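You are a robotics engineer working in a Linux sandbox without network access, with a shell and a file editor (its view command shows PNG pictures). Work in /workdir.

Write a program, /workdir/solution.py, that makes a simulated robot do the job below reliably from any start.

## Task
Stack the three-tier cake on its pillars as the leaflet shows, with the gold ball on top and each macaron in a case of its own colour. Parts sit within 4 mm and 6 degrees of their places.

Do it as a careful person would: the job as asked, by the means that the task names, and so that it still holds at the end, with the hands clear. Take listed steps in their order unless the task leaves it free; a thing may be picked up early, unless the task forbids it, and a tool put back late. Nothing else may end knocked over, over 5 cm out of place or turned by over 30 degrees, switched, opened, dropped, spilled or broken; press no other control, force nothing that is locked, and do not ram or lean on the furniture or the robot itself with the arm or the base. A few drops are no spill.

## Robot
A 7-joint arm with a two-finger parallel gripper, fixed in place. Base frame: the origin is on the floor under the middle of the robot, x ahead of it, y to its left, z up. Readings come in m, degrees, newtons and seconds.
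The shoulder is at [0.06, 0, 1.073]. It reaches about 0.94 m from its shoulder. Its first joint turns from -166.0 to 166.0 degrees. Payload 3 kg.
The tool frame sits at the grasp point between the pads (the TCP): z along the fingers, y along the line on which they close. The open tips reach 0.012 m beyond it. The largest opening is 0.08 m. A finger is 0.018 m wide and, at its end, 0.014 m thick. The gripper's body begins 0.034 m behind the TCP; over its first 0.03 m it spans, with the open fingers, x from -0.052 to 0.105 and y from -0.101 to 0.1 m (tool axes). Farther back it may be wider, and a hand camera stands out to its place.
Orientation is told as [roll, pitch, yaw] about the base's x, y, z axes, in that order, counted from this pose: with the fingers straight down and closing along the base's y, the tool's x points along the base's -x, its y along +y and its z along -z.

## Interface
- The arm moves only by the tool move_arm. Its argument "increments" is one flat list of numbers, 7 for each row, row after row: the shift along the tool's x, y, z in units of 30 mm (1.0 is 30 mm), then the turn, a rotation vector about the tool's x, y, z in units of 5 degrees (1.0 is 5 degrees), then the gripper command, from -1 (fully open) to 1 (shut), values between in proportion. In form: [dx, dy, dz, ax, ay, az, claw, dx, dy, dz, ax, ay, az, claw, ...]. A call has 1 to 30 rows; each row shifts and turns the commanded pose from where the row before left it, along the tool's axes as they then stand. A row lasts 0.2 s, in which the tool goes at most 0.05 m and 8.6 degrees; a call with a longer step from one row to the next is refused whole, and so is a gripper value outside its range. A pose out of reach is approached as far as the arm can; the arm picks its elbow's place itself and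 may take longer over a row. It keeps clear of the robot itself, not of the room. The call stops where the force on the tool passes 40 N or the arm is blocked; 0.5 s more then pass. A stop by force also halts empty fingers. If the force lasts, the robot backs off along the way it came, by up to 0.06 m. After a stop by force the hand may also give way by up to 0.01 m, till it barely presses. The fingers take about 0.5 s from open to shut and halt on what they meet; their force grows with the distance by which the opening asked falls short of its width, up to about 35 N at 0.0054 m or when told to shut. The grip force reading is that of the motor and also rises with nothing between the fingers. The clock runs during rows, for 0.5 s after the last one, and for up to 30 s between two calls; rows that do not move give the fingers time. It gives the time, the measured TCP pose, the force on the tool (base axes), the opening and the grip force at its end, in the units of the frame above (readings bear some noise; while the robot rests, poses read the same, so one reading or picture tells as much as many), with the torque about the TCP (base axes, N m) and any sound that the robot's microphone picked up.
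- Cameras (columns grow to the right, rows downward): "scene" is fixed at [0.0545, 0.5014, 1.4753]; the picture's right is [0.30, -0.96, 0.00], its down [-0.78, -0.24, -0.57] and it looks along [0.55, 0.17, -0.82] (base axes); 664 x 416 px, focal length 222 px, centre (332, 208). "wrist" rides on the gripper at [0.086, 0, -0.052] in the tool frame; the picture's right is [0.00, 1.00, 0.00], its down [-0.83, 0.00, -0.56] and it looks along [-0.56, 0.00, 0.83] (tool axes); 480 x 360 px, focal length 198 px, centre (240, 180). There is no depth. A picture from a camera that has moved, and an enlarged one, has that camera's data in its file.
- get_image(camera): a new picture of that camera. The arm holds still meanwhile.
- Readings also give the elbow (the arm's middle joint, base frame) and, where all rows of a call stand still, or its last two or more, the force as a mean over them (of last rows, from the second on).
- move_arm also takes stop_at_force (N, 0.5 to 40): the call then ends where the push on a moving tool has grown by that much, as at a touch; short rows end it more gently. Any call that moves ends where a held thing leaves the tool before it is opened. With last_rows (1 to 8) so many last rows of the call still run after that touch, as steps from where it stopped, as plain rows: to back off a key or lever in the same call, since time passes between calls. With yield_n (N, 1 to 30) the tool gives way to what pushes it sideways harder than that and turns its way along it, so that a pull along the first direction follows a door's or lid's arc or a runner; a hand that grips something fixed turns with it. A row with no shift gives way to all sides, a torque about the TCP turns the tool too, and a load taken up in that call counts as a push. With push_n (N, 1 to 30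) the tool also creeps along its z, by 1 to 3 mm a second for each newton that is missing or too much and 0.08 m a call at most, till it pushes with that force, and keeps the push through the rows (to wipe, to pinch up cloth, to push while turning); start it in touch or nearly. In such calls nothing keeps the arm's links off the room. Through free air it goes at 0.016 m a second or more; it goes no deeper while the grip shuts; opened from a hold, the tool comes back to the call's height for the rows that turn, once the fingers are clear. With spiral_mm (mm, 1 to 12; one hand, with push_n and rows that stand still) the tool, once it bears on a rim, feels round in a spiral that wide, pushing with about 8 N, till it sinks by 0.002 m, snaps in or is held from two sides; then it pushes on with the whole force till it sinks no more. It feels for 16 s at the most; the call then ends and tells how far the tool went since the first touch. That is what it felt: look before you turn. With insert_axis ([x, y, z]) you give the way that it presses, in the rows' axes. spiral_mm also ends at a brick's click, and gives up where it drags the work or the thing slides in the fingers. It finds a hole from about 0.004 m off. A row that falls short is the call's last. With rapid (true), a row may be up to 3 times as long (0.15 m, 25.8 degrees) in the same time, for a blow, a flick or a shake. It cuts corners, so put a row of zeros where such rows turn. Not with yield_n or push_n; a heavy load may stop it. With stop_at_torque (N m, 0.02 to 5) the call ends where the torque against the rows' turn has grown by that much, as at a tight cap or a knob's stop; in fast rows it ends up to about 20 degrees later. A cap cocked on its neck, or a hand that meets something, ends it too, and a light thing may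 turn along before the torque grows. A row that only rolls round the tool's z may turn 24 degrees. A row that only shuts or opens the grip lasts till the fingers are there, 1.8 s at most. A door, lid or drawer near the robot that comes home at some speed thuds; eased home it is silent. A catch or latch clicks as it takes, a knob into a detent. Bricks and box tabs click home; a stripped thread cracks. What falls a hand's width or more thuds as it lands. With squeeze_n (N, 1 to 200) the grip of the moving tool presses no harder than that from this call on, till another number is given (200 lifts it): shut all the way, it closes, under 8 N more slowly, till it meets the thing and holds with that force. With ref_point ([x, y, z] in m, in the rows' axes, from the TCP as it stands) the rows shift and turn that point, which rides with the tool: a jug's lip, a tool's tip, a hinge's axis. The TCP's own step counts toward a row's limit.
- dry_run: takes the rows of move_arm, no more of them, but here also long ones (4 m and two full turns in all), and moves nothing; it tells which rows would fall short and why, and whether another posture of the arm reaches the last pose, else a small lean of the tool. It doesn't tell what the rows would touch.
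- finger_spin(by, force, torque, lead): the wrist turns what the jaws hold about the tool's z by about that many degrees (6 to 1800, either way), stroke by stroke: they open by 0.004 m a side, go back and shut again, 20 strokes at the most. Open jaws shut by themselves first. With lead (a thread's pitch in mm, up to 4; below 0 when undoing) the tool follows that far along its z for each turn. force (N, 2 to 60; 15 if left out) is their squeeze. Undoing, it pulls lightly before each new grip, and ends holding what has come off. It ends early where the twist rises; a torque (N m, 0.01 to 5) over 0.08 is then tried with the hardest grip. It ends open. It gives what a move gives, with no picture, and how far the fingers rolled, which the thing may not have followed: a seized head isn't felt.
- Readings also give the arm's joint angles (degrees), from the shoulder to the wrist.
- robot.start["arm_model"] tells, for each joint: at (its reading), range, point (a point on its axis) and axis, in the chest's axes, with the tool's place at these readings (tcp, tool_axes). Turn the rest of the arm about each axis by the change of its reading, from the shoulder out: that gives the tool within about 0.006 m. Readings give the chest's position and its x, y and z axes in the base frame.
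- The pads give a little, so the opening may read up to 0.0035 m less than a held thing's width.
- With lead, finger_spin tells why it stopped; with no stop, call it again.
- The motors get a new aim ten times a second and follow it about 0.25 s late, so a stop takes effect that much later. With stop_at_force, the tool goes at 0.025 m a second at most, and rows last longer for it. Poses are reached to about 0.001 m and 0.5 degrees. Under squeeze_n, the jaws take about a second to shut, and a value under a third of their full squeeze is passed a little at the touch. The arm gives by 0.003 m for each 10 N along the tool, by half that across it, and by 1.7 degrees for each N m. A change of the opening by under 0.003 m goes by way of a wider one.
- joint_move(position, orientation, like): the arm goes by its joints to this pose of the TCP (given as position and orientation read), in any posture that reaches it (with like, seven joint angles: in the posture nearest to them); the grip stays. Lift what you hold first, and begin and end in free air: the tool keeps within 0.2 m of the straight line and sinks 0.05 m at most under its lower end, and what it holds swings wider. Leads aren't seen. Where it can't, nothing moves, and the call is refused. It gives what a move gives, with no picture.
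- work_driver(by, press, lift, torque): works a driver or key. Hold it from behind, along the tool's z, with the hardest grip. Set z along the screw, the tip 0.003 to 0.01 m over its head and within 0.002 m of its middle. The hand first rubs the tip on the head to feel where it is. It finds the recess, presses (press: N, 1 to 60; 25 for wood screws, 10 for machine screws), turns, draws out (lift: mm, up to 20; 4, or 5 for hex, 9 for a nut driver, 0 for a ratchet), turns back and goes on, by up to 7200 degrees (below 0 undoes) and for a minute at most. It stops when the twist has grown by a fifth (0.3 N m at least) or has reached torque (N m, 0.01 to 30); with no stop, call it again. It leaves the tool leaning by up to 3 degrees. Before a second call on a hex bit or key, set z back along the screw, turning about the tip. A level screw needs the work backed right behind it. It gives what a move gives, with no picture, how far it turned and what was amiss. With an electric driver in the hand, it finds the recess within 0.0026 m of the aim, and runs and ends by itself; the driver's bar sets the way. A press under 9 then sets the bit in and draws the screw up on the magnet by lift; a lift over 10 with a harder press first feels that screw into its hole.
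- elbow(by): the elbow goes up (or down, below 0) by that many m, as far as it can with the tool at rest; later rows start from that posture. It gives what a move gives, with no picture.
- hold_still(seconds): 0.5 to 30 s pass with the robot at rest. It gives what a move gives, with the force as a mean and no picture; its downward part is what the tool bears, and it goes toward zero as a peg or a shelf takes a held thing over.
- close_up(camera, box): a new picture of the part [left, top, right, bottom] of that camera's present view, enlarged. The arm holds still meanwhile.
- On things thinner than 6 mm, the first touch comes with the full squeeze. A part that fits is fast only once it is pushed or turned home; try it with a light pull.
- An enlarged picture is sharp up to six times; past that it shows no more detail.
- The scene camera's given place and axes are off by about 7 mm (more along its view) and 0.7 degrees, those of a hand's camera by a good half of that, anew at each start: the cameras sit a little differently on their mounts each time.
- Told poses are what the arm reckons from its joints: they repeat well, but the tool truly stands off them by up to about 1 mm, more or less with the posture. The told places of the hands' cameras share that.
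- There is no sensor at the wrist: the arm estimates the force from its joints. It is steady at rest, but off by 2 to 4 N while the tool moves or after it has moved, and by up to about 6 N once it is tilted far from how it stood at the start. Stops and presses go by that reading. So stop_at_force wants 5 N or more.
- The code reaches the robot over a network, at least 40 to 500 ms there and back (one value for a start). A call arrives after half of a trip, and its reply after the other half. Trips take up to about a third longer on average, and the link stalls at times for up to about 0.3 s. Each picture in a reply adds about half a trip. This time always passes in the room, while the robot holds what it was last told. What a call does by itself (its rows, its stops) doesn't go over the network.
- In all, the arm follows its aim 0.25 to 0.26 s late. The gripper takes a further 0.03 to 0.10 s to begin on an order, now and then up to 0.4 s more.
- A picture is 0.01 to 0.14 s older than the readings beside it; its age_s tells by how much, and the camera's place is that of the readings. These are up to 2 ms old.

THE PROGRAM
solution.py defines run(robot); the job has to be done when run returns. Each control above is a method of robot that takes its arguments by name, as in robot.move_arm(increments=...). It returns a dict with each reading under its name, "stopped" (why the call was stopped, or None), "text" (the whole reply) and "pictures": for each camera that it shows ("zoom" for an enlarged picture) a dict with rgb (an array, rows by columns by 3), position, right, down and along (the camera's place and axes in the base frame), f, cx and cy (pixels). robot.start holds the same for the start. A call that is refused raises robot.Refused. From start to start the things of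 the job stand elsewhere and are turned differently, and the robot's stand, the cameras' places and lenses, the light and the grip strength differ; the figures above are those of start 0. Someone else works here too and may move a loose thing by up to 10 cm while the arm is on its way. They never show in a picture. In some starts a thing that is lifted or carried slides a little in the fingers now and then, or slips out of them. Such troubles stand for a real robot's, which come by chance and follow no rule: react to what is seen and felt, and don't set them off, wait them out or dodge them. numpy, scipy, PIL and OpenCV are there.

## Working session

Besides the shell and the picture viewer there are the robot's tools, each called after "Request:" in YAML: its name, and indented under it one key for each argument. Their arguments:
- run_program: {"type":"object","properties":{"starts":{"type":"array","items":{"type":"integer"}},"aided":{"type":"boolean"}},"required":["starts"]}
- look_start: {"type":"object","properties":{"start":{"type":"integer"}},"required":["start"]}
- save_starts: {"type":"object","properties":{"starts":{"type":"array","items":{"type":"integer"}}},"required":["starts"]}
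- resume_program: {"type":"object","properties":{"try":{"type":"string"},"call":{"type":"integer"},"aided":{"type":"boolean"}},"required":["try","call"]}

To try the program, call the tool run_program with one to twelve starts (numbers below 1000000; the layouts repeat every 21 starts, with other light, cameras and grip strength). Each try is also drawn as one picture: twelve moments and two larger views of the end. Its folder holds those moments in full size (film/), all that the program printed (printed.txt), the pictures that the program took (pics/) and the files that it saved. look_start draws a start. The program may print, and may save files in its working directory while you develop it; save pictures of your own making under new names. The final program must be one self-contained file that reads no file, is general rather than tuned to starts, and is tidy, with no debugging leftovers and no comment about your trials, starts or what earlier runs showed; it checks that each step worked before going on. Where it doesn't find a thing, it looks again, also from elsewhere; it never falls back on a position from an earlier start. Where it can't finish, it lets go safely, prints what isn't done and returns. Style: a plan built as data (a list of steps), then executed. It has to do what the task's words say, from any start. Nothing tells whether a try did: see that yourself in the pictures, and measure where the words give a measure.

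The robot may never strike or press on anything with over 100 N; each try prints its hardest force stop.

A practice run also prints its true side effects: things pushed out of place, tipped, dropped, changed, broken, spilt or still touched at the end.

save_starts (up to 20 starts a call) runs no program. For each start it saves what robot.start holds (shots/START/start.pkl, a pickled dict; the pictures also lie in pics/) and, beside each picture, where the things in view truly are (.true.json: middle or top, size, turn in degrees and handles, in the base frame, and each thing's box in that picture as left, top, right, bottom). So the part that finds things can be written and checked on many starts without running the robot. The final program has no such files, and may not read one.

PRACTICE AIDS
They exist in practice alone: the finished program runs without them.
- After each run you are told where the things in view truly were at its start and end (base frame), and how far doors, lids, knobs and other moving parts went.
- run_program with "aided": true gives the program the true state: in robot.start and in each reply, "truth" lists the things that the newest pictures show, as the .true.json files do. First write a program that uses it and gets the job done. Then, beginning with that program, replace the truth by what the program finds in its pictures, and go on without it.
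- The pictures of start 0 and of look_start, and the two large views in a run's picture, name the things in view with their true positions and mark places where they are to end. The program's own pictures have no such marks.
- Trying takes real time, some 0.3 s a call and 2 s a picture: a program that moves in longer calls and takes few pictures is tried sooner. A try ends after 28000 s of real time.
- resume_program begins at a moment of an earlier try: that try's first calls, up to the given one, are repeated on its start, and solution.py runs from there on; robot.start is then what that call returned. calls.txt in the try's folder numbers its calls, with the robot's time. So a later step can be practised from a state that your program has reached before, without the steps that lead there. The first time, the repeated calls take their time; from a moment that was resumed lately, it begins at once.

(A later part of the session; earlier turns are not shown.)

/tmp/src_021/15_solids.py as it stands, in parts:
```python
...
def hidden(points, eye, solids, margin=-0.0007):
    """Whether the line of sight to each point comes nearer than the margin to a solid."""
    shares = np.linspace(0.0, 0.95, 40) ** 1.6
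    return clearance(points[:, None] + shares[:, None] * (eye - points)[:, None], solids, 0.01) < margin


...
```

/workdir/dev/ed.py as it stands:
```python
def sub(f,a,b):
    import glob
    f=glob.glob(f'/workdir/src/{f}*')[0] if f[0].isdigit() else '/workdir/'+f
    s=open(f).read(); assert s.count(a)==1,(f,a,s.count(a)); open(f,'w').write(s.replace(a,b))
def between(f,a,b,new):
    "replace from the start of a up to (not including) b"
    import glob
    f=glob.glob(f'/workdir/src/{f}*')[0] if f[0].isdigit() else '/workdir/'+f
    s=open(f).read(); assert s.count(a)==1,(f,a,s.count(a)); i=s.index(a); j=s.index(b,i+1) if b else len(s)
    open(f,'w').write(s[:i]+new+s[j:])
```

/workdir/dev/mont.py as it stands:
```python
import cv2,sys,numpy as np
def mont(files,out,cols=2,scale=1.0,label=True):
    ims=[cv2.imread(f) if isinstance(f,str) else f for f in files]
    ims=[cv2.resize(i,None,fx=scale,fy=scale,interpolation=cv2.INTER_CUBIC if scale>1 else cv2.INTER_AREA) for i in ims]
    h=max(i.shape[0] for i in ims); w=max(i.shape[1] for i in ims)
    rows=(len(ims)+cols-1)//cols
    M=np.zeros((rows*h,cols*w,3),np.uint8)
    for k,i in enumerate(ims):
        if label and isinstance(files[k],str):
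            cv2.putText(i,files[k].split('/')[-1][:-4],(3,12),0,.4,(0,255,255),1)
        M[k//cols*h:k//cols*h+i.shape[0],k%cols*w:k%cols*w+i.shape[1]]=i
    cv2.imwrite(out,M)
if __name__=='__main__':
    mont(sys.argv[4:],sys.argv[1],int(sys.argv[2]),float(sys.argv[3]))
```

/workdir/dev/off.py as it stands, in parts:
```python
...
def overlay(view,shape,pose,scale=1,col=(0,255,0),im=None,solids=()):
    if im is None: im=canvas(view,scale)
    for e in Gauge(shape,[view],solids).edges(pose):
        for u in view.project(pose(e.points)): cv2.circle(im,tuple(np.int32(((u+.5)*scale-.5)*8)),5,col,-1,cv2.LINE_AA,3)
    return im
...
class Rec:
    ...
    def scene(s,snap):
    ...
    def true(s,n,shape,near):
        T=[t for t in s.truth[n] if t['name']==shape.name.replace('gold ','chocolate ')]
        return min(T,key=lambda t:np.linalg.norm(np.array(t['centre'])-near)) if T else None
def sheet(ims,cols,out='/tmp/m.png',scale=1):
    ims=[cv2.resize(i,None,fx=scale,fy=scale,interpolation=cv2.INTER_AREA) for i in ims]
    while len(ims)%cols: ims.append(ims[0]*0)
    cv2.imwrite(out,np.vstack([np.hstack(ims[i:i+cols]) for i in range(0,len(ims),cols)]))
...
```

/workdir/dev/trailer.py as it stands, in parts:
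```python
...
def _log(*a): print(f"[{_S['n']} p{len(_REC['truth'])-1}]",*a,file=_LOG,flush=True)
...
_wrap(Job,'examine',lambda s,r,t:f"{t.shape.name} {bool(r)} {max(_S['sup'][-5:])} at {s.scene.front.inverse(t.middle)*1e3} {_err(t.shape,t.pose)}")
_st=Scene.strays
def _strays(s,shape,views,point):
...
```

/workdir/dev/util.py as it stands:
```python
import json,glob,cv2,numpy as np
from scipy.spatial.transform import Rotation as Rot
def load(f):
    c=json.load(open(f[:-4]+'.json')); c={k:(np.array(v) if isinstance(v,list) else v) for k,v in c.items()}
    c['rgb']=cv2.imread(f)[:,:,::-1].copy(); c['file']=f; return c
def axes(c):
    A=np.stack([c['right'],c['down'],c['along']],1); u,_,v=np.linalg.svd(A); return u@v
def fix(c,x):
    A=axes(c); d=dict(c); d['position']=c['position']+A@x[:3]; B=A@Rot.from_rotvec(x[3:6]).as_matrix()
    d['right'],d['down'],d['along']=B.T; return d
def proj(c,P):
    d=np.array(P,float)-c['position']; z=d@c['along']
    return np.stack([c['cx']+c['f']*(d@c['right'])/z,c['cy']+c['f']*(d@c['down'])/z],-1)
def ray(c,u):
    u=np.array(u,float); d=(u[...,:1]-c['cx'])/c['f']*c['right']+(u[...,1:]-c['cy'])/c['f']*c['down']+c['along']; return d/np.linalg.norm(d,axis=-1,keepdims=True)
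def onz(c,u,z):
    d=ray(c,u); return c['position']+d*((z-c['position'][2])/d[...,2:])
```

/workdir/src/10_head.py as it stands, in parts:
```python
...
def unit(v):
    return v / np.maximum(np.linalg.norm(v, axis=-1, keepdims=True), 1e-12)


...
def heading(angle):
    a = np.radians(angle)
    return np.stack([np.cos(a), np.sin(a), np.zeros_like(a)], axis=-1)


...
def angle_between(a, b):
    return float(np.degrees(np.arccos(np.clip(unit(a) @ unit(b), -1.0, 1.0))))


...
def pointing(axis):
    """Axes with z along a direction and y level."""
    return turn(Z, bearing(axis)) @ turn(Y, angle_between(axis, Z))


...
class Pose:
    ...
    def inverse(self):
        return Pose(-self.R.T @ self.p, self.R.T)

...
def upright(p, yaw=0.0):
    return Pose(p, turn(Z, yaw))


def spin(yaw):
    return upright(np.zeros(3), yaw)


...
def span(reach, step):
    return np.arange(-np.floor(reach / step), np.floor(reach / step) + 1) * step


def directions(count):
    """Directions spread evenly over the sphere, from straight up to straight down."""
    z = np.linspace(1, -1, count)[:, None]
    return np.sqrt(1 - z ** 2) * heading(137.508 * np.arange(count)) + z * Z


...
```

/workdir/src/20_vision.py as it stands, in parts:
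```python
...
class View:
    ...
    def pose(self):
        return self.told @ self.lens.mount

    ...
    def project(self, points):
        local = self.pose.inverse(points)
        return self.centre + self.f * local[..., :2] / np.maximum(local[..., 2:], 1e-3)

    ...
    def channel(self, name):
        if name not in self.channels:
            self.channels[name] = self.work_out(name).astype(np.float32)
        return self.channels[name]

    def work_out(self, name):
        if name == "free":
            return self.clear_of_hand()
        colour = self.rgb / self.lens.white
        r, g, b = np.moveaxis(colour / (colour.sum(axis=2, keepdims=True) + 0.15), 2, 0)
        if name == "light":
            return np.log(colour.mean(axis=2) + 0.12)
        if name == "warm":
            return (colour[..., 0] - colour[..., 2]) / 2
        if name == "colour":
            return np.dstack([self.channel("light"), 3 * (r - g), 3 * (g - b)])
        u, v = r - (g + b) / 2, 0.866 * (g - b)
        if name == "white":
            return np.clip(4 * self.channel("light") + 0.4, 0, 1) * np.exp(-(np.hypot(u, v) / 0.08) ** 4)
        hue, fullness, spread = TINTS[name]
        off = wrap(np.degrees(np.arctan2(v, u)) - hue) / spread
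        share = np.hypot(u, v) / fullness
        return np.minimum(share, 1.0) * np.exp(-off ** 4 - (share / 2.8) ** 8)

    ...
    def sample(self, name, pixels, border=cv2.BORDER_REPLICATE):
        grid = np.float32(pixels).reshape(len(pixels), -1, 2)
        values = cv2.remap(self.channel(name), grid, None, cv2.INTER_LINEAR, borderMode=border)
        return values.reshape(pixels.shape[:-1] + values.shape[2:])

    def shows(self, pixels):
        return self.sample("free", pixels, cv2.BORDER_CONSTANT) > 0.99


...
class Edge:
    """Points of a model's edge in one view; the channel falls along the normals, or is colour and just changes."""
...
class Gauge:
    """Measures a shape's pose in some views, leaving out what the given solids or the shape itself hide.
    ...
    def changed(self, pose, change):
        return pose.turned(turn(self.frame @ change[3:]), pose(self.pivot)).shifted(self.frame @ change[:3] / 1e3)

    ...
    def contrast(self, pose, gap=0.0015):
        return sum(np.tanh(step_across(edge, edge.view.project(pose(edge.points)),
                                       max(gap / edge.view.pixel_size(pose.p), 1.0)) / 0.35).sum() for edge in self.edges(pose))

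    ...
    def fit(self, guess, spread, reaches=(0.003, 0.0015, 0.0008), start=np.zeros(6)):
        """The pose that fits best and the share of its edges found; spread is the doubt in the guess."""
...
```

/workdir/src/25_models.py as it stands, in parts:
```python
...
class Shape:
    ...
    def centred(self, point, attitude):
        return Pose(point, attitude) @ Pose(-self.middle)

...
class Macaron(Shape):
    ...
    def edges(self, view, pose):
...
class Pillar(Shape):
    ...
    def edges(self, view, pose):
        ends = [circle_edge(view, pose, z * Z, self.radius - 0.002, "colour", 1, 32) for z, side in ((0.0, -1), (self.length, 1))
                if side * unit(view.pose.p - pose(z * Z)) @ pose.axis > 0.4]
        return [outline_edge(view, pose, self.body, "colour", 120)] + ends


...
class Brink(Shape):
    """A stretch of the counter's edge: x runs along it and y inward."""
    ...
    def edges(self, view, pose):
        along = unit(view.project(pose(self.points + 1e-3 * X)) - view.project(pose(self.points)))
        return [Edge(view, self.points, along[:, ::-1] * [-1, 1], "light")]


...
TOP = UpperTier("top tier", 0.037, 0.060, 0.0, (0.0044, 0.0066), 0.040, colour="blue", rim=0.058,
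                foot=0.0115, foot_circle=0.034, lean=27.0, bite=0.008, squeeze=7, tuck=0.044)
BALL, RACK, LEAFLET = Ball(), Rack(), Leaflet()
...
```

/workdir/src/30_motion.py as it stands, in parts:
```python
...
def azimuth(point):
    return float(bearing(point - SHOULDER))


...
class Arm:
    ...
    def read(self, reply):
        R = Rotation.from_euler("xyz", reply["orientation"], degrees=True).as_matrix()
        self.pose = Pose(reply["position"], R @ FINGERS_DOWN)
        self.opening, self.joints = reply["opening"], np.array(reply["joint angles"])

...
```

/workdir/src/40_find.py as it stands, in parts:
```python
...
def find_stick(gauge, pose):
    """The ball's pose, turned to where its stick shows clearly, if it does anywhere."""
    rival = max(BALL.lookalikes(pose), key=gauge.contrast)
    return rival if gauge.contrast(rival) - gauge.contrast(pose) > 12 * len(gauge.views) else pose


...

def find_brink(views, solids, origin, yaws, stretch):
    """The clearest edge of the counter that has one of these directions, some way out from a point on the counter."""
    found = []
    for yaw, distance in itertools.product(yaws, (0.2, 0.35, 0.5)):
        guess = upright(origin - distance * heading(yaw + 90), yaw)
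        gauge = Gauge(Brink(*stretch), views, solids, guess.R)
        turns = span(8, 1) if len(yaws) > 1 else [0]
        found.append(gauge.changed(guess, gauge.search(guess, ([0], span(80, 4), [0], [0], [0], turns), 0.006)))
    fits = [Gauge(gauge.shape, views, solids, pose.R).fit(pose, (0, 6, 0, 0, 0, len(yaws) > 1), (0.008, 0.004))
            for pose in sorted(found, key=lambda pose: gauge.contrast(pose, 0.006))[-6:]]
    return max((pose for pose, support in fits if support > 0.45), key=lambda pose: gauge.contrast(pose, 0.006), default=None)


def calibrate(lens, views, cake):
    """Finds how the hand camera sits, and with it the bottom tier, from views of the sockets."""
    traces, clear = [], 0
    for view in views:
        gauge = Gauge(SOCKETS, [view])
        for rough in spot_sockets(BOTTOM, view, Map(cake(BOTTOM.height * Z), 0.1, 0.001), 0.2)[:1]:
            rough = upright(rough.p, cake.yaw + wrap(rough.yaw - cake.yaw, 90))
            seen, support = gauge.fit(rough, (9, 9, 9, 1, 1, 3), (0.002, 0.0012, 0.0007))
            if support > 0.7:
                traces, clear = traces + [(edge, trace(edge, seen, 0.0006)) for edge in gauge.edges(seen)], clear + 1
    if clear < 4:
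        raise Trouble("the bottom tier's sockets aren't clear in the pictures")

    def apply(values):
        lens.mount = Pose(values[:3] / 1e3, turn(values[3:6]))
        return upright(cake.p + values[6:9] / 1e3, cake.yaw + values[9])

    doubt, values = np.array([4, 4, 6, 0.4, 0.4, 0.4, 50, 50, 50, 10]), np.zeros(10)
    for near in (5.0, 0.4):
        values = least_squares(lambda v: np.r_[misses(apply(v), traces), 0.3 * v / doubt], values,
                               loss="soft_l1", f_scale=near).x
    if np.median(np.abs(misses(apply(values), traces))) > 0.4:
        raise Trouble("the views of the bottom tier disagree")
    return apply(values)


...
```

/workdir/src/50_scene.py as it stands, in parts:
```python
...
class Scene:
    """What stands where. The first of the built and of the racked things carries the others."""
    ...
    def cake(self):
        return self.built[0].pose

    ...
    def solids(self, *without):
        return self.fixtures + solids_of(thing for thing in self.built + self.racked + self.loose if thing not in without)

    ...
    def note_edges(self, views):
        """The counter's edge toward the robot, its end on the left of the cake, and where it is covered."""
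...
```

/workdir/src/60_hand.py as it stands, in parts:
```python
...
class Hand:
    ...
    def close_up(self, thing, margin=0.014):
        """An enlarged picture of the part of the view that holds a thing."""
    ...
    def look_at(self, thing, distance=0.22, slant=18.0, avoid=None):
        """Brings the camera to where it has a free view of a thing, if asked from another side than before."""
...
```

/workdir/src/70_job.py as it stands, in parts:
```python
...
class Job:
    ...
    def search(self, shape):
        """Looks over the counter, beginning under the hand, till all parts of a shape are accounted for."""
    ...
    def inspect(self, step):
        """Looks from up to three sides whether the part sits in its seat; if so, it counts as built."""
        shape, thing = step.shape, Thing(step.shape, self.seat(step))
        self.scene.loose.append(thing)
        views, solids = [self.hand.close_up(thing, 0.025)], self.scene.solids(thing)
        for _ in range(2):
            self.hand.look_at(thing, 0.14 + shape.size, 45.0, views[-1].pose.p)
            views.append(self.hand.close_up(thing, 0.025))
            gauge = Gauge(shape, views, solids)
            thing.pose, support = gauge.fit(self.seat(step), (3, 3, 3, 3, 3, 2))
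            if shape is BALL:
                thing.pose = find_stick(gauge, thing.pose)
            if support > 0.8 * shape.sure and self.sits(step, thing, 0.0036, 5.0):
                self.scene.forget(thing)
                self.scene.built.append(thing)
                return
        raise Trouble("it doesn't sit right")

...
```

View /tmp/m.png

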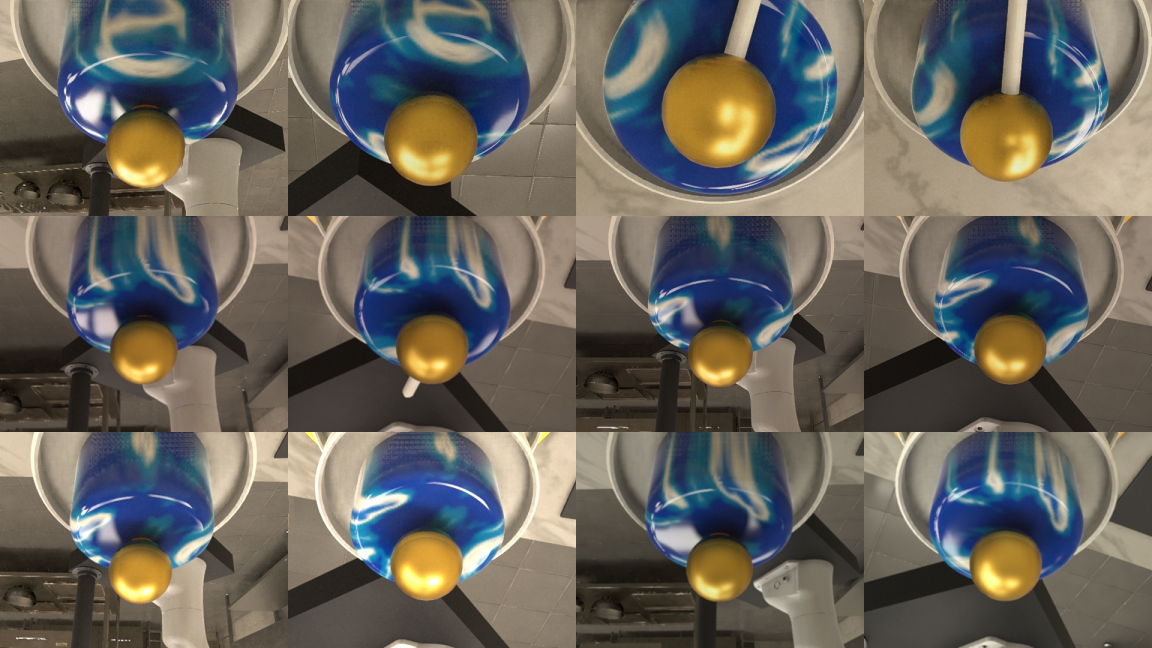

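```bash
cd /workdir; grep -n "def hidden" -A12 src/*.py; grep -n "def directions" -A8 src/*.py; grep -n "def pointing" -A4 src/*.py; grep -n "CEILING =" src/*.py; python3 - <<'E'
exec(open('/workdir/dev/ed.py').read())
between('40','def find_stick(gauge, pose):','def measure_feet','''def find_stick(views, centre, solids):
    """The ball's likeliest attitude if its stick is out, and the share of that stick which the views show as a white bar."""
    axes = directions(4000)
    points = centre - axes[:, None] * np.linspace(BALL.RADIUS + 0.004, BALL.CENTRE - 0.003, 12)[:, None]
    bright, count = 0.0, 4.0
    for view in views:
        across = 2 * BALL.STICK * unit(np.cross(axes[:, None], points - view.pose.p))
        middle, left, right = (view.sample("colour", view.project(points + side * across)) for side in (0, -1, 1))
        seen = view.shows(view.project(points)) & ~hidden(points.reshape(-1, 3), view.pose.p, solids).reshape(len(axes), -1)
        bar = np.minimum(*(np.linalg.norm(middle - side, axis=2) for side in (left, right))) > 0.15
        bright += np.sum(seen * bar * (np.linalg.norm(middle[..., 1:], axis=2) < 0.25), axis=1)
        count += seen.sum(axis=1)
    return pointing(axes[np.argmax(bright / count)]), np.max(bright / count)


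''')
E
cat > /tmp/st.py <<'E'
exec(open('/workdir/dev/off.py').read())
np.set_printoptions(precision=1)
for d in sorted(glob.glob('runs/02[01]_*')+glob.glob('runs/01[78]_*')):
    R=Rec(d)
    for it in R.items:
        if it['name'] in('inspect','check') and 'ball' in str(it['args'][0]):
            sn=it['before']; sc=R.scene(sn); n0=sn['pic']+1; n1=it['after']['pic'] if 'after' in it else n0+2
            tops=[t for t in sc.built if t.shape is TOP]
            if not tops: continue
            seat=tops[0].pose@TOP.socket_floors[0]; out=[]
            for n in range(n0,n1+1):
                V=[R.view(k,sn,.08) for k in range(n0,n+1)]; G=Gauge(BALL,V,sc.solids())
                p,s=G.fit(seat,(3,3,3,3,3,2)); t0=time.process_time(); A,sh=find_stick(V,p(BALL.middle),sc.solids()+BALL.solids(p)[:1])
                out.append(f'| share {sh:.2f} lean {Pose(Z,A).lean:.0f} ({time.process_time()-t0:.1f})')
            t=R.true(n1,BALL,seat.p)
            print(d[5:],n0,n1,t and t['tilt'],*out)
E
OMP_NUM_THREADS=1 python3 /tmp/st.py
```

```text
src/15_solids.py:45:def hidden(points, eye, solids, margin=-0.0007):
src/15_solids.py-46-    """Whether the line of sight to each point comes nearer than the margin to a solid."""
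src/15_solids.py-47-    shares = np.linspace(0.0, 0.95, 40) ** 1.6
src/15_solids.py-48-    return clearance(points[:, None] + shares[:, None] * (eye - points)[:, None], solids, 0.01) < margin
src/15_solids.py-49-
src/15_solids.py-50-
src/15_solids.py-51-def box_skin(xs, ys, zs, spacing):
src/15_solids.py-52-    axes = [np.linspace(lo, hi, max(2, int(np.ceil((hi - lo) / spacing)) + 1)) for lo, hi in (xs, ys, zs)]
src/15_solids.py-53-    grid = np.array(list(itertools.product(*axes)))
src/15_solids.py-54-    return grid[((grid == grid.min(axis=0)) | (grid == grid.max(axis=0))).any(axis=1)]
src/15_solids.py-55-
src/15_solids.py-56-
src/15_solids.py-57-HAND_SKIN = np.vstack([
src/10_head.py:155:def directions(count):
src/10_head.py-156-    """Directions spread evenly over the sphere, from straight up to straight down."""
src/10_head.py-157-    z = np.linspace(1, -1, count)[:, None]
src/10_head.py-158-    return np.sqrt(1 - z ** 2) * heading(137.508 * np.arange(count)) + z * Z
src/10_head.py-159-
src/10_head.py-160-
src/10_head.py-161-def apart(a, b):
src/10_head.py-162-    return float(np.linalg.norm(flat(a - b)))
src/10_head.py-163-
src/10_head.py:81:def pointing(axis):
src/10_head.py-82-    """Axes with z along a direction and y level."""
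src/10_head.py-83-    return turn(Z, bearing(axis)) @ turn(Y, angle_between(axis, Z))
src/10_head.py-84-
src/10_head.py-85-
src/10_head.py:22:FINGER_TIP, FULL_OPENING, CEILING = 0.012, 0.08, 1.13
017_start4 173 175 0 | share 0.75 lean 88 (0.9) | share 0.60 lean 59 (1.3) | share 0.50 lean 59 (2.0)
017_start4 182 183 69 | share 0.60 lean 104 (0.5) | share 0.81 lean 89 (1.4)
021_start0 187 188 0 | share 0.75 lean 84 (0.6) | share 0.60 lean 153 (1.4)
021_start1 209 210 2 | share 0.69 lean 152 (0.6) | share 0.54 lean 66 (1.4)
021_start23 239 240 0 | share 0.75 lean 81 (0.6) | share 0.71 lean 66 (1.5)
021_start5 177 179 0 | share 0.75 lean 98 (0.6) | share 0.60 lean 155 (1.5) | share 0.60 lean 58 (2.2)
021_start8 206 207 73 | share 0.69 lean 98 (0.8) | share 0.64 lean 74 (1.4)
```

```bash
cd /workdir; python3 - <<'E'
exec(open('/workdir/dev/ed.py').read())
between('40','def find_stick(views, centre, solids):','def measure_feet','''def find_stick(views, centre, solids):
    """The ball's likeliest attitude if its stick is out, and how much of that stick the views show as a crisp, bright bar."""
    axes = directions(8000)
    points = centre - axes[:, None] * np.linspace(BALL.RADIUS + 0.003, 0.036, 8)[:, None]
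    shown, count = 0.0, 3.0
    for view in views:
        across = unit(np.cross(axes[:, None], points - view.pose.p))
        light = [view.sample("light", view.project(points + offset * across)) for offset in (-0.0042, -0.0018, 0.0018, 0.0042)]
        seen = view.shows(view.project(points)) & ~hidden(points.reshape(-1, 3), view.pose.p, solids).reshape(len(axes), -1)
        steps = np.clip(np.minimum(light[1] - light[0], light[2] - light[3]) / 0.4, 0, 1)
        shown += np.sum(seen * steps * view.sample("white", view.project(points)), axis=1)
        count += seen.sum(axis=1)
    return pointing(axes[np.argmax(shown / count)]), np.max(shown / count)


''')
E
cat >> /tmp/st.py <<'E'
print('negatives')
for d in sorted(glob.glob('runs/021_*')+glob.glob('runs/017_*')):
    R=Rec(d); out=[]
    for it in R.items:
        if it['name']=='remeasure' and it['args'][0][1]=='top tier' and 'after' in it and it['result'] and len(it['args'][1])==2:
            sn=it['after']; th=R.un(it['args_after'][0],sn); V=R.un(it['args'][1],sn); p=th.pose@TOP.socket_floors[0]
            out.append('%.2f/%.2f'%tuple(find_stick(v,p(BALL.middle),th.solids+BALL.solids(p)[:1])[1] for v in (V[:1],V)))
    print(d,*out)
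E
OMP_NUM_THREADS=1 python3 /tmp/st.py
```

```text
017_start4 173 175 0 | share 0.33 lean 34 (1.1) | share 0.23 lean 36 (1.8) | share 0.24 lean 61 (2.9)
017_start4 182 183 69 | share 0.70 lean 103 (1.2) | share 0.82 lean 70 (2.3)
021_start0 187 188 0 | share 0.49 lean 65 (1.2) | share 0.40 lean 66 (2.4)
021_start1 209 210 2 | share 0.31 lean 68 (0.9) | share 0.35 lean 65 (2.0)
021_start23 239 240 0 | share 0.31 lean 82 (1.1) | share 0.53 lean 61 (2.4)
021_start5 177 179 0 | share 0.47 lean 67 (1.2) | share 0.37 lean 67 (2.5) | share 0.30 lean 63 (3.6)
021_start8 206 207 73 | share 0.20 lean 97 (1.4) | share 0.65 lean 89 (2.3)
negatives
runs/017_start0 0.30/0.22 0.37/0.37
runs/017_start1 0.39/0.27 0.21/0.38 0.24/0.27
runs/017_start3
runs/017_start4 0.31/0.30 0.18/0.18
runs/017_start7 0.33/0.24 0.26/0.32
runs/017_start9 0.28/0.26
runs/021_start0 0.48/0.28 0.32/0.32
runs/021_start1 0.37/0.36 0.19/0.18
runs/021_start23 0.49/0.34 0.27/0.23
runs/021_start27 0.26/0.32 0.34/0.32
runs/021_start3
runs/021_start4 0.31/0.30 0.25/0.19
runs/021_start5 0.19/0.26 0.23/0.22
runs/021_start8 0.30/0.42 0.34/0.34
```

```bash
cd /workdir; python3 - <<'E'
exec(open('/workdir/dev/ed.py').read())
sub('40','''def find_stick(views, centre, solids):
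    """The ball's likeliest attitude if its stick is out, and how much of that stick the views show as a crisp, bright bar."""
    axes = directions(8000)
''','''def find_stick(views, pose, solids):
    """The ball's pose, turned to where the views show its stick as a crisp and bright bar, if they do anywhere."""
    axes, centre, solids = directions(8000), pose(BALL.middle), solids + BALL.solids(pose)[:1]
''')
sub('40','''    return pointing(axes[np.argmax(shown / count)]), np.max(shown / count)
''','''    return BALL.centred(centre, pointing(axes[np.argmax(shown / count)])) if np.max(shown / count) > 0.56 else pose
''')
sub('70','''            self.hand.look_at(thing, 0.14 + shape.size, 45.0, views[-1].pose.p)
            views.append(self.hand.close_up(thing, 0.025))
            gauge = Gauge(shape, views, solids)
            thing.pose, support = gauge.fit(self.seat(step), (3, 3, 3, 3, 3, 2))
            if shape is BALL:
                thing.pose = find_stick(gauge, thing.pose)
''','''            self.hand.look_at(thing, *((0.15, 22.0) if shape is BALL else (0.14 + shape.size, 45.0)), views[-1].pose.p)
            views.append(self.hand.close_up(thing, 0.025))
            thing.pose, support = Gauge(shape, views, solids).fit(self.seat(step), (3, 3, 3, 3, 3, 2))
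            if shape is BALL:
                thing.pose = find_stick(views, thing.pose, solids)
''')
sub('dev/trailer.py','_st=Scene.strays','''_fs=find_stick
def find_stick(views,pose,solids):
    r=_fs(views,pose,solids); _log('stick',r is not pose,f'{r.lean:.0f}',[round(angle_between(v.pose.p-pose(BALL.middle),Z)) for v in views]); return r
_st=Scene.strays''')
E
cat > /tmp/br.py <<'E'
exec(open('/workdir/dev/off.py').read())
R=Rec('runs/021_start23'); it=[i for i in R.items if i['name']=='survey' and 'after' in i][0]; sn=it['after']
for a in (10,25,sn['pic']-4):
    sc=R.scene(sn); sc.loose=[]; V=[R.view(n,sn) for n in range(a,a+5)]
    try: sc.note_edges(V); C=upright(sc.cake.p,-45).inverse; print(a,C(sc.front.p)*1e3,sc.front.yaw,C(sc.side.p)*1e3)
    except Trouble as e: print(a,e)
E
OMP_NUM_THREADS=1 python3 /tmp/br.py; cat src/30_motion.py | sed -n '/^class Arm/,$p'
```

```text
10 the counter's edges aren't clear in the pictures
25 the counter's edges aren't clear in the pictures
40 the counter's edges aren't clear in the pictures
class Arm:
    """Moves the tool along lists of poses and keeps track of the pose last commanded."""

    def __init__(self, robot):
        self.robot = robot
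        self.claw = max(-1.0, 1 - 2 * robot.start["opening"] / FULL_OPENING)
        self.held_width = 0.0
        self.read(robot.start)
        self.aim, self.readings = self.pose, 1

    def read(self, reply):
        R = Rotation.from_euler("xyz", reply["orientation"], degrees=True).as_matrix()
        self.pose = Pose(reply["position"], R @ FINGERS_DOWN)
        self.opening, self.joints = reply["opening"], np.array(reply["joint angles"])

    def rows(self, path):
        return [float(v) for a, b in zip([self.aim] + path, path)
                for v in (*(a.R.T @ (b.p - a.p) / 0.03), *(turn_vector(a.R.T @ b.R) / 5), self.claw)]

    def can_follow(self, path):
        picks = np.unique(np.linspace(0, len(path) - 1, 30).round().astype(int))
        try:
            return "would fall short" not in self.robot.dry_run(increments=self.rows([path[k] for k in picks]))
        except self.robot.Refused:
            return False

    def paced(self, path, speed):
        """One pose for each row, starting and ending gently."""
        knots = [self.aim] + path
        efforts = [max(d / (0.2 * speed), a / min(8.0, 50 * speed), 1e-9)
                   for d, a in (p.gap(q) for p, q in zip(knots, path))]
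        marks = np.concatenate([[0.0], np.cumsum(efforts)])
        count = int(np.ceil(marks[-1])) + (2 if marks[-1] > 1 else 0)
        pace = np.minimum(np.minimum(np.arange(1, count + 1), np.arange(count, 0, -1)), 2.5) if count > 3 else np.ones(count)
        places = np.interp(np.cumsum(pace) / pace.sum() * marks[-1], marks, np.arange(len(knots)))
        legs = np.minimum(places.astype(int), len(path) - 1)
        return [knots[leg].toward(knots[leg + 1], place - leg) for leg, place in zip(legs, places)]

    def follow(self, path, speed=0.18, rest=0, **options):
        """Runs through the poses; gives the reason where the robot stopped early."""
        poses = self.paced(path, speed)
        poses += [poses[-1]] * rest
        for first in range(0, len(poses), 30):
            chunk = poses[first:first + 30]
            reply = self.robot.move_arm(increments=self.rows(chunk), **options)
            self.read(reply)
            self.aim, self.readings = (self.pose, 1) if reply["stopped"] else (chunk[-1], self.readings)
            if self.held_width and (self.opening < 0.4 * self.held_width or "left the tool" in str(reply["stopped"])):
                raise Slipped("it slipped from the fingers")
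            if reply["stopped"]:
                return reply["stopped"]
        self.readings = min(self.readings + 1, 4)
        self.aim = self.aim.toward(self.pose, 1.0 if self.aim.gap(self.pose)[0] > 0.004 else 1 / self.readings)
        return None

    def move(self, path, speed=0.18, rest=0):
        stopped = self.follow(path, speed, rest)
        if stopped:
            raise Trouble(f"the arm was stopped: {stopped}")

    def touch(self, goal, force, speed=0.025):
        """Goes straight toward a pose and tells whether the tool met something first."""
        return self.follow([goal], speed, stop_at_force=force) is not None

    def feel_to(self, goal, speed=0.025):
        """Goes gently to a pose that should be free."""
        self.touch(goal, 7.0, speed)
        if self.pose.gap(goal)[0] > 0.003:
            raise Trouble("the fingers met something on the way")

    def right_elbow(self, by_joints):
        """Undoes the swivel that the elbow gathers on the way; going by the joints does it fully, but sways the tool."""
        if abs(self.joints[2]) < 20 and self.joints[3] > 28:
            return
        like = Postures([self.aim]).angles[0]
        with suppress(self.robot.Refused):
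            if by_joints and np.abs(like - self.joints)[4:].max() < 45:
                orientation = Rotation.from_matrix(self.aim.R @ FINGERS_DOWN).as_euler("xyz", degrees=True)
                self.read(self.robot.joint_move(position=self.aim.p.tolist(), orientation=orientation.tolist(), like=like.tolist()))
                self.aim, self.readings = self.pose, 1
            else:
                self.read(self.robot.elbow(by=0.3))

    def set_opening(self, width, **options):
        self.claw = float(np.clip(1 - 2 * width / FULL_OPENING, -1, 1))
        self.read(self.robot.move_arm(increments=self.rows([self.aim]), **options))

    def squeeze(self, force):
        """Shuts the fingers with at most that force and gives it time to build up."""
        self.set_opening(0.0, squeeze_n=force)
        self.read(self.robot.move_arm(increments=self.rows([self.aim] * 4)))
```

```bash
cd /workdir; head -20 runs/021_start23/log.txt | cut -c1-250; cat > /tmp/br.py <<'E'
exec(open('/workdir/dev/off.py').read())
R=Rec('runs/021_start23'); it=[i for i in R.items if i['name']=='survey' and 'after' in i][0]; sn=it['after']; print(sn['pic'])
ims=[]
for a in (10,sn['pic']-4):
    sc=R.scene(sn); sc.loose=[]; V=[R.view(n,sn) for n in range(a,a+5)]
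    cake,solids=sc.cake.p,sc.solids()
    C=upright(sc.cake.p,-45)
    for nm,g,st in (('front',C@Pose([0,-.2,0]),(-.5,.5)),('side',C@Pose([-.494,-.2,0])@spin(-90),(-.25,-.01))):
        G=Gauge(Brink(*st),V,solids,g.R); p,s=G.fit(g,(0,6,0,0,0,nm=='front'),(0.008,0.004)); print(a,nm,s,C.inverse(p.p)*1e3,p.yaw,G.contrast(p,.006),[len(e.points) for e in G.edges(p)])
    f=find_brink(V,solids,cake,azimuth(cake)-90+span(45,15),(-.5,.5)); print('found',f and (C.inverse(f.p)*1e3,f.yaw))
    for v in V:
        im=overlay(v,Brink(-.5,.5),C@Pose([0,-.2,0])); ims.append(overlay(v,Brink(-.25,-.01),g,im=im,col=(0,0,255)))
sheet(ims,5,scale=.6)
E
OMP_NUM_THREADS=1 python3 /tmp/br.py
```

```text
[46 p14] survey TROUBLE Trouble the counter's edges aren't clear in the pictures
[93 p29] survey TROUBLE Trouble the counter's edges aren't clear in the pictures
[141 p44] survey cake [255.6 509.3 740.2] yaw 89.8 lean 0.0 at [ 20.3 200.7   0. ] mount [ 1.5 -4.3  6.1] loose ['midd', 'pink', 'pink', 'teal', 'teal', 'teal', 'top ', 'yell', 'yell', 'yell'] racked 9 fixtures 1 (13.3)
[141 p44] == teal macaron into case 1 0
[145 p46] remeasure teal macaron True [1.0, 1.0] err [0.1 0.3 0.9] tilt 9.6/14 (0.1)
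[145 p46] choose_grips 6 [334.6 210.4 766.3] r 0.35 q [ 39. -17.  32.  -4.] lean 21 (0.1)
[149 p47] remeasure teal macaron True [0.99, 1.0] err [0.3 0.1 0.6] tilt 8.8/14 (0.1)
[156 p48] measure_held [1.0, 1.0] open 40.2 g11.1 in hand [-3.7 -0.   9.9] axis [34.   0.3] err [0.  0.2 0.5] tilt 12.1/14 (0.1)
[160 p49] measure_held [1.0, 0.97] open 40.2 g11.2 in hand [-3.8 -0.3 10.1] axis [36.2 -0.4] err [ 1.1 -0.5  0.2] tilt 2.3/3 (0.1)
[161 p50] track 0.86 moved [ 0.2 -0.8  0.2] -0.1 (0.1)
[164 p50]    stopped: stopped in row 8: the force on the tool changed by as much as was asked; the commanded pose now lies on the ro [-0.9, 1.9, 0.6]
[164 p50] lower True off [ 0.6 -0.   0.6] hand [172.2 594.4 774.9] r 0.60 q [ 85. -20.  77. -24.] lean 37 (0.0)
[169 p50] let_go [0.172, 0.592, 0.764] t0 (0.0)
[174 p52] inspect 0.94 off seat [-0.5 -0.7 -0.1] err [1.7 0.  0. ] tilt 0.2/0 (0.2)
[174 p52] == yellow macaron into case 2 0
[181 p55] remeasure yellow macaron True [1.0, 1.0] err [ 0.7 -1.3  2.5] tilt 1.8/0 (0.0)
[181 p55] choose_grips 6 [420.2 164.1 769.3] r 0.40 q [ 26. -10.  34. -10.] lean 18 (0.1)
[185 p56] remeasure yellow macaron True [1.0, 1.0] err [ 0.6 -0.9  1.7] tilt 1.1/0 (0.1)
[192 p57] measure_held [1.0, 1.0] open 40.2 g11.1 in hand [-2.9 -0.   9.9] axis [20.9 -0.1] err [ 0.3 -0.8  1.1] tilt 0.4/0 (0.1)
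[195 p58] measure_held [1.0, 0.98] open 40.2 g10.5 in hand [-3.  -0.4 10.8] axis [21.7  0.1] err [ 1.5  0.6 -0.2] tilt 1.0/1 (0.1)
44
10 front 0.5656565656565656 [   0. -200.    0.] -45.27412333391931 56.099083 [74, 74, 50]
10 side 0.8968481375358166 [-494. -200.    0.] -135.0 234.79593 [160, 160, 29]
found None
40 front 0.49624060150375937 [  -0. -201.    0.] -45.305250709906666 44.13152 [69, 64]
40 side 0.928125 [-494. -200.    0.] -135.0 223.58983 [160, 160]
found None
```

View /tmp/m.png

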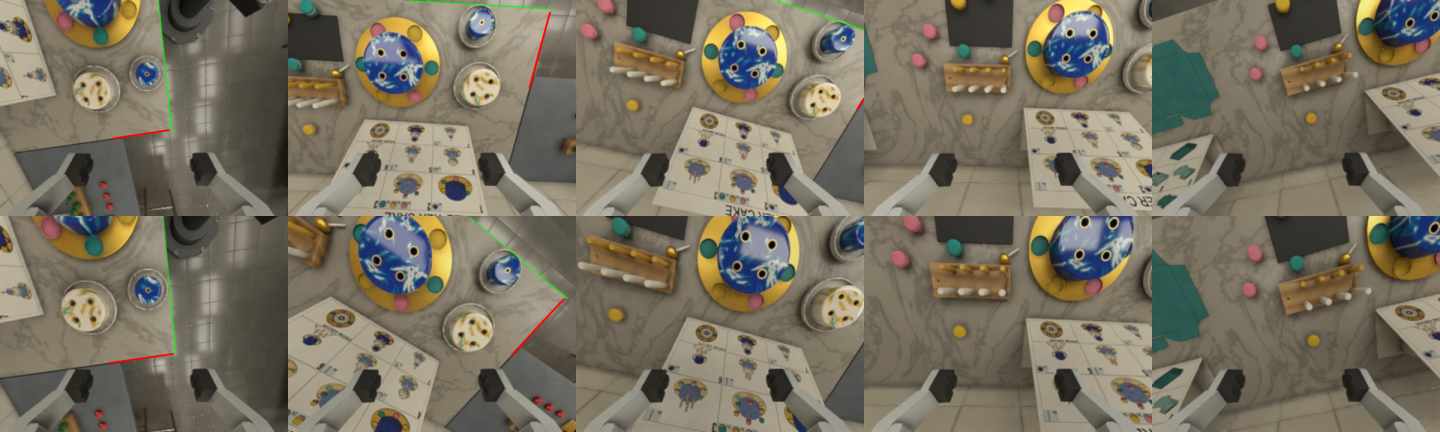

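```bash
cd /workdir; cat > /tmp/br.py <<'E'
exec(open('/workdir/dev/off.py').read())
R=Rec('runs/021_start23'); it=[i for i in R.items if i['name']=='survey' and 'after' in i][0]; sn=it['after']; print(sn['pic'])
for a in (10,sn['pic']-4):
    sc=R.scene(sn); sc.loose=[]; views=[R.view(n,sn) for n in range(a,a+5)]
    origin,solids=sc.cake.p,sc.solids(); C=upright(sc.cake.p,-45); stretch=(-.5,.5); yaws=azimuth(origin)-90+span(45,15)
    for yaw, distance in itertools.product(yaws, (0.2, 0.35, 0.5)):
        guess = upright(origin - distance * heading(yaw + 90), yaw)
        gauge = Gauge(Brink(*stretch), views, solids, guess.R)
        p=gauge.changed(guess, gauge.search(guess, ([0], span(80, 4), [0], [0], [0], span(8,1)), 0.006))
        q,s=Gauge(gauge.shape, views, solids, p.R).fit(p, (0, 6, 0, 0, 0, 1), (0.008, 0.004))
        print(round(yaw),distance,C.inverse(p.p)[:2]*1e3,round(p.yaw),round(gauge.contrast(p,.006)),round(s,2),round(gauge.contrast(q,.006)),sum(len(e.points) for e in gauge.edges(q)))
E
OMP_NUM_THREADS=1 python3 /tmp/br.py
```

```text
44
-66 0.2 [ -53. -138.] -70 39 0.17 35 271
-66 0.35 [-131. -342.] -67 14 0.24 11 118
-66 0.5 [-175. -456.] -65 19 0.28 19 88
-51 0.2 [ -21. -199.] -43 62 0.22 63 268
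-51 0.35 [ -42. -400.] -49 20 0.2 20 76
-51 0.5 [ -46. -434.] -53 23 0.25 23 75
-36 0.2 [  31. -198.] -43 56 0.27 58 204
-36 0.35 [  60. -377.] -44 14 0.35 13 60
-36 0.5 [  73. -462.] -43 12 0.21 12 56
-21 0.2 [  80. -179.] -15 45 0.11 44 320
-21 0.35 [ 134. -301.] -13 8 0.18 10 118
-21 0.5 [ 171. -384.] -29 11 0.13 11 39
-6 0.2 [ 146. -180.] 2 54 0.18 53 230
-6 0.35 [ 182. -225.] -8 28 0.13 30 211
-6 0.5 [ 299. -370.] -11 7 0.44 6 32
9 0.2 [116. -85.] 14 33 0.12 29 267
9 0.35 [ 332. -241.] 17 25 0.18 22 175
9 0.5 [ 430. -313.] 10 17 0.19 16 101
24 0.2 [190. -73.] 31 70 0.29 69 302
24 0.35 [ 297. -114.] 32 32 0.19 32 270
24 0.5 [ 541. -208.] 16 20 0.16 23 134
-66 0.2 [ -50. -131.] -69 23 0.14 22 200
-66 0.35 [-107. -278.] -58 23 0.14 23 148
-66 0.5 [-171. -444.] -63 19 0.24 19 74
-51 0.2 [ -23. -223.] -48 59 0.26 57 136
-51 0.35 [ -33. -316.] -45 21 0.51 3 88
-51 0.5 [ -50. -473.] -59 18 0.24 18 70
-36 0.2 [  32. -201.] -44 51 0.37 44 124
-36 0.35 [  49. -310.] -38 14 0.22 14 60
-36 0.5 [  67. -427.] -44 13 0.25 13 52
-21 0.2 [  73. -164.] -17 24 0.1 23 183
-21 0.35 [ 133. -298.] -13 5 0.12 4 75
-21 0.5 [ 236. -530.] -29 0 0.0 0 0
-6 0.2 [  96. -118.] -14 32 0.2 32 202
-6 0.35 [ 177. -219.] -9 15 0.18 16 114
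-6 0.5 [ 337. -417.] 2 5 0.26 5 27
9 0.2 [ 142. -103.] 17 18 0.14 22 185
9 0.35 [ 332. -241.] 17 18 0.2 16 115
9 0.5 [ 453. -329.] 14 9 0.12 9 50
24 0.2 [179. -69.] 29 50 0.36 50 220
24 0.35 [ 278. -107.] 22 27 0.33 23 168
24 0.5 [ 414. -159.] 25 10 0.25 9 144
```

```bash
cd /workdir; cat > dev/t_brink.py <<'E'
exec(open('/workdir/dev/off.py').read())
import multiprocessing as mp
def one(job):
    d,a=job; R=Rec(d); it=[i for i in R.items if i['name']=='survey' and 'after' in i][0]; sn=it['after']
    a=a or sn['pic']-4
    sc=R.scene(sn); sc.loose=[]; V=[R.view(n,sn) for n in range(a,a+5)]; C=upright(sc.cake.p,-45).inverse; t=time.process_time()
    try: sc.note_edges(V)
    except Trouble as e: return f'{d} {a} {e}'
    out=f'{d} {a} front {C(sc.front.p)[1]*1e3:.0f} {sc.front.yaw:.1f} side {C(sc.side.p)[0]*1e3:.0f} cpu {time.process_time()-t:.0f}'
    for p,st in ((sc.front,(-.5,.5)),(sc.side,(-.25,-.01))):
        G=Gauge(Brink(*st),V,sc.solids(),p.R); out+=f' | sup {G.fit(p,(0,6,0,0,0,0),(0.004,))[1]:.2f}'
    return out
jobs=[('runs/021_start23',10),('runs/021_start23',25)]+[(d,0) for d in sorted(glob.glob('runs/012_*')+glob.glob('runs/019_*')+glob.glob('runs/021_*')) if glob.glob(d+'/rec.pkl')]
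with mp.Pool(2) as p:
    for r in p.imap(one,jobs): print(r,flush=True)
E
python3 - <<'E'
exec(open('/workdir/dev/ed.py').read())
between('40','def find_brink(views, solids, origin, yaws, stretch):','def calibrate','''def find_brink(views, solids, origin, yaws, stretch):
    """The clearest edge of the counter that has about one of these directions, some way out from a point on the counter."""
    found, slack = [], float(len(yaws) > 1)
    for yaw, distance in itertools.product(yaws, (0.2, 0.35, 0.5)):
        pose = upright(origin - distance * heading(yaw + 90), yaw)
        gauge = Gauge(Brink(*stretch), views, solids, pose.R)
        pose = gauge.changed(pose, gauge.search(pose, ([0], span(80, 3), [0], [0], [0], span(8 * slack, 0.5)), 0.003))
        found.append(gauge.fit(pose, (0, 6, 0, 0, 0, slack), (0.006, 0.004)))
    return max((pose for pose, support in found if support > 0.45), key=lambda pose: gauge.contrast(pose, 0.003), default=None)


''')
sub('25','[Edge(view, self.points, along[:, ::-1] * [-1, 1], "light")]','[Edge(view, self.points, along[:, ::-1] * [-1, 1], "faint")]')
sub('20','''        if name == "warm":''','''        if name == "faint":
            return 4 * self.channel("light")
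        if name == "warm":''')
E
OMP_NUM_THREADS=1 python3 dev/t_brink.py
```

```text
runs/021_start23 10 front -344 -45.6 side -496 cpu 2 | sup 0.67 | sup 0.45
runs/021_start23 25 front -335 -45.6 side -547 cpu 2 | sup 0.72 | sup 0.52
runs/012_start0 10 front -199 -45.0 side -493 cpu 2 | sup 0.77 | sup 0.91
runs/012_start1 10 front -198 -45.2 side -494 cpu 2 | sup 0.78 | sup 1.00
runs/012_start2 10 front -199 -44.8 side -492 cpu 2 | sup 0.71 | sup 0.96
runs/012_start3 10 front -199 -45.0 side -493 cpu 2 | sup 0.90 | sup 0.83
runs/012_start4 10 front -199 -45.1 side -495 cpu 2 | sup 0.79 | sup 0.82
runs/012_start5 10 front -199 -44.9 side -493 cpu 2 | sup 0.78 | sup 0.82
runs/012_start6 10 front -199 -45.1 side -494 cpu 2 | sup 0.88 | sup 0.87
runs/012_start7 10 front -199 -44.9 side -496 cpu 2 | sup 0.73 | sup 0.88
runs/012_start8 10 front -198 -44.8 side -492 cpu 2 | sup 0.59 | sup 0.94
runs/012_start9 10 front -199 -44.9 side -494 cpu 2 | sup 0.87 | sup 0.99
runs/019_start21 10 front -200 -45.1 side -494 cpu 2 | sup 0.64 | sup 0.88
runs/019_start22 10 front -198 -44.9 side -494 cpu 2 | sup 0.70 | sup 0.93multiprocessing.pool.RemoteTraceback: 
"""
Traceback (most recent call last):
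  File "/workdir/dev/t_brink.py", line 4, in one
    d,a=job; R=Rec(d); it=[i for i in R.items if i['name']=='survey' and 'after' in i][0]; sn=it['after']
                          ~~~~~~~~~~~~~~~~~~~~~~~~~~~~~~~~~~~~~~~~~~~~~~~~~~~~~~~~~~~~^^^
IndexError: list index out of range
"""

The above exception was the direct cause of the following exception:

Traceback (most recent call last):
  File "/workdir/dev/t_brink.py", line 15, in <module>
    for r in p.imap(one,jobs): print(r,flush=True)
             ~~~~~~^^^^^^^^^^
IndexError: list index out of range
```

```bash
cd /workdir; python3 - <<'E'
exec(open('/workdir/dev/ed.py').read())
between('40','def find_brink(views, solids, origin, yaws, stretch):','def calibrate','''def find_brink(views, solids, origin, yaws, stretch):
    """The edge of the counter that has about one of these directions, some way out from a point on the counter, or None."""
    brink, found, slack = Brink(*stretch), [], float(len(yaws) > 1)

    def agreement(pose):
        """A line on the floor fits in one view only, so the best view is left out."""
        return sum(sorted(Gauge(brink, [view], solids).contrast(pose, 0.003) for view in views)[:-1])

    for yaw, distance in itertools.product(yaws, (0.2, 0.35, 0.5)):
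        guess = upright(origin - distance * heading(yaw + 90), yaw)
        gauge = Gauge(brink, views, solids, guess.R)
        rough = gauge.changed(guess, gauge.search(guess, ([0], span(80, 3), [0], [0], [0], span(8 * slack, 0.5)), 0.003))
        found.append(gauge.fit(rough, (0, 6, 0, 0, 0, slack), (0.006, 0.004)))
    return max((pose for pose, support in found if support > 0.5 and agreement(pose) > 25), key=agreement, default=None)


''')
sub('dev/t_brink.py',"if glob.glob(d+'/rec.pkl')]","if glob.glob(d+'/rec.pkl') and d!='runs/019_start23']")
sub('dev/t_brink.py',"""[1]:.2f}'""","""[1]:.2f} {[round(Gauge(G.shape,[v],sc.solids()).contrast(p,.003)) for v in V]}'""")
E
OMP_NUM_THREADS=1 python3 dev/t_brink.py
```

```text
runs/021_start23 10 the counter's edges aren't clear in the pictures
runs/021_start23 25 the counter's edges aren't clear in the pictures
runs/012_start0 10 front -199 -45.0 side -493 cpu 2 | sup 0.77 [68, 29, 0, 17, 1] | sup 0.91 [113, 154, 0, 0, 0]
runs/012_start1 10 front -198 -45.2 side -494 cpu 2 | sup 0.78 [67, 87, 77, 38, 1] | sup 1.00 [152, 157, 0, 0, 0]
runs/012_start2 10 front -199 -44.8 side -492 cpu 2 | sup 0.71 [25, 84, 10, 0, 0] | sup 0.96 [135, 153, 33, 0, 0]
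runs/012_start3 10 front -199 -45.0 side -493 cpu 2 | sup 0.90 [53, 43, 89, 82, 55] | sup 0.83 [112, 111, 0, 0, 0]
runs/012_start4 10 front -199 -45.1 side -495 cpu 2 | sup 0.79 [70, 62, 53, 42, 51] | sup 0.82 [97, 117, 0, 0, 0]
runs/012_start5 10 front -199 -44.9 side -493 cpu 2 | sup 0.78 [67, 36, 0, 16, 6] | sup 0.82 [114, 137, 0, 0, 0]
runs/012_start6 10 front -199 -45.1 side -494 cpu 2 | sup 0.88 [54, 63, 56, 46, 51] | sup 0.87 [115, 122, 0, 0, 0]
runs/012_start7 10 front -199 -44.9 side -496 cpu 2 | sup 0.73 [70, 56, 54, 45, 51] | sup 0.88 [136, 106, 0, 0, 0]
runs/012_start8 10 front -198 -44.8 side -492 cpu 2 | sup 0.59 [69, 3, 0, 23, 3] | sup 0.94 [159, 141, 0, 0, 0]
runs/012_start9 10 front -199 -44.9 side -494 cpu 3 | sup 0.87 [72, 84, 76, 58, 25] | sup 0.99 [153, 160, 23, 0, 0]
runs/019_start21 10 the counter's edges aren't clear in the pictures
runs/019_start22 10 front -198 -44.9 side -494 cpu 2 | sup 0.70 [46, 50, 0, 4, 2] | sup 0.93 [117, 148, 0, 0, 0]multiprocessing.pool.RemoteTraceback: 
"""
Traceback (most recent call last):
  File "/workdir/dev/t_brink.py", line 4, in one
    d,a=job; R=Rec(d); it=[i for i in R.items if i['name']=='survey' and 'after' in i][0]; sn=it['after']
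                          ~~~~~~~~~~~~~~~~~~~~~~~~~~~~~~~~~~~~~~~~~~~~~~~~~~~~~~~~~~~~^^^
IndexError: list index out of range
"""

The above exception was the direct cause of the following exception:

Traceback (most recent call last):
  File "/workdir/dev/t_brink.py", line 15, in <module>
    for r in p.imap(one,jobs): print(r,flush=True)
             ~~~~~~^^^^^^^^^^
IndexError: list index out of range
```

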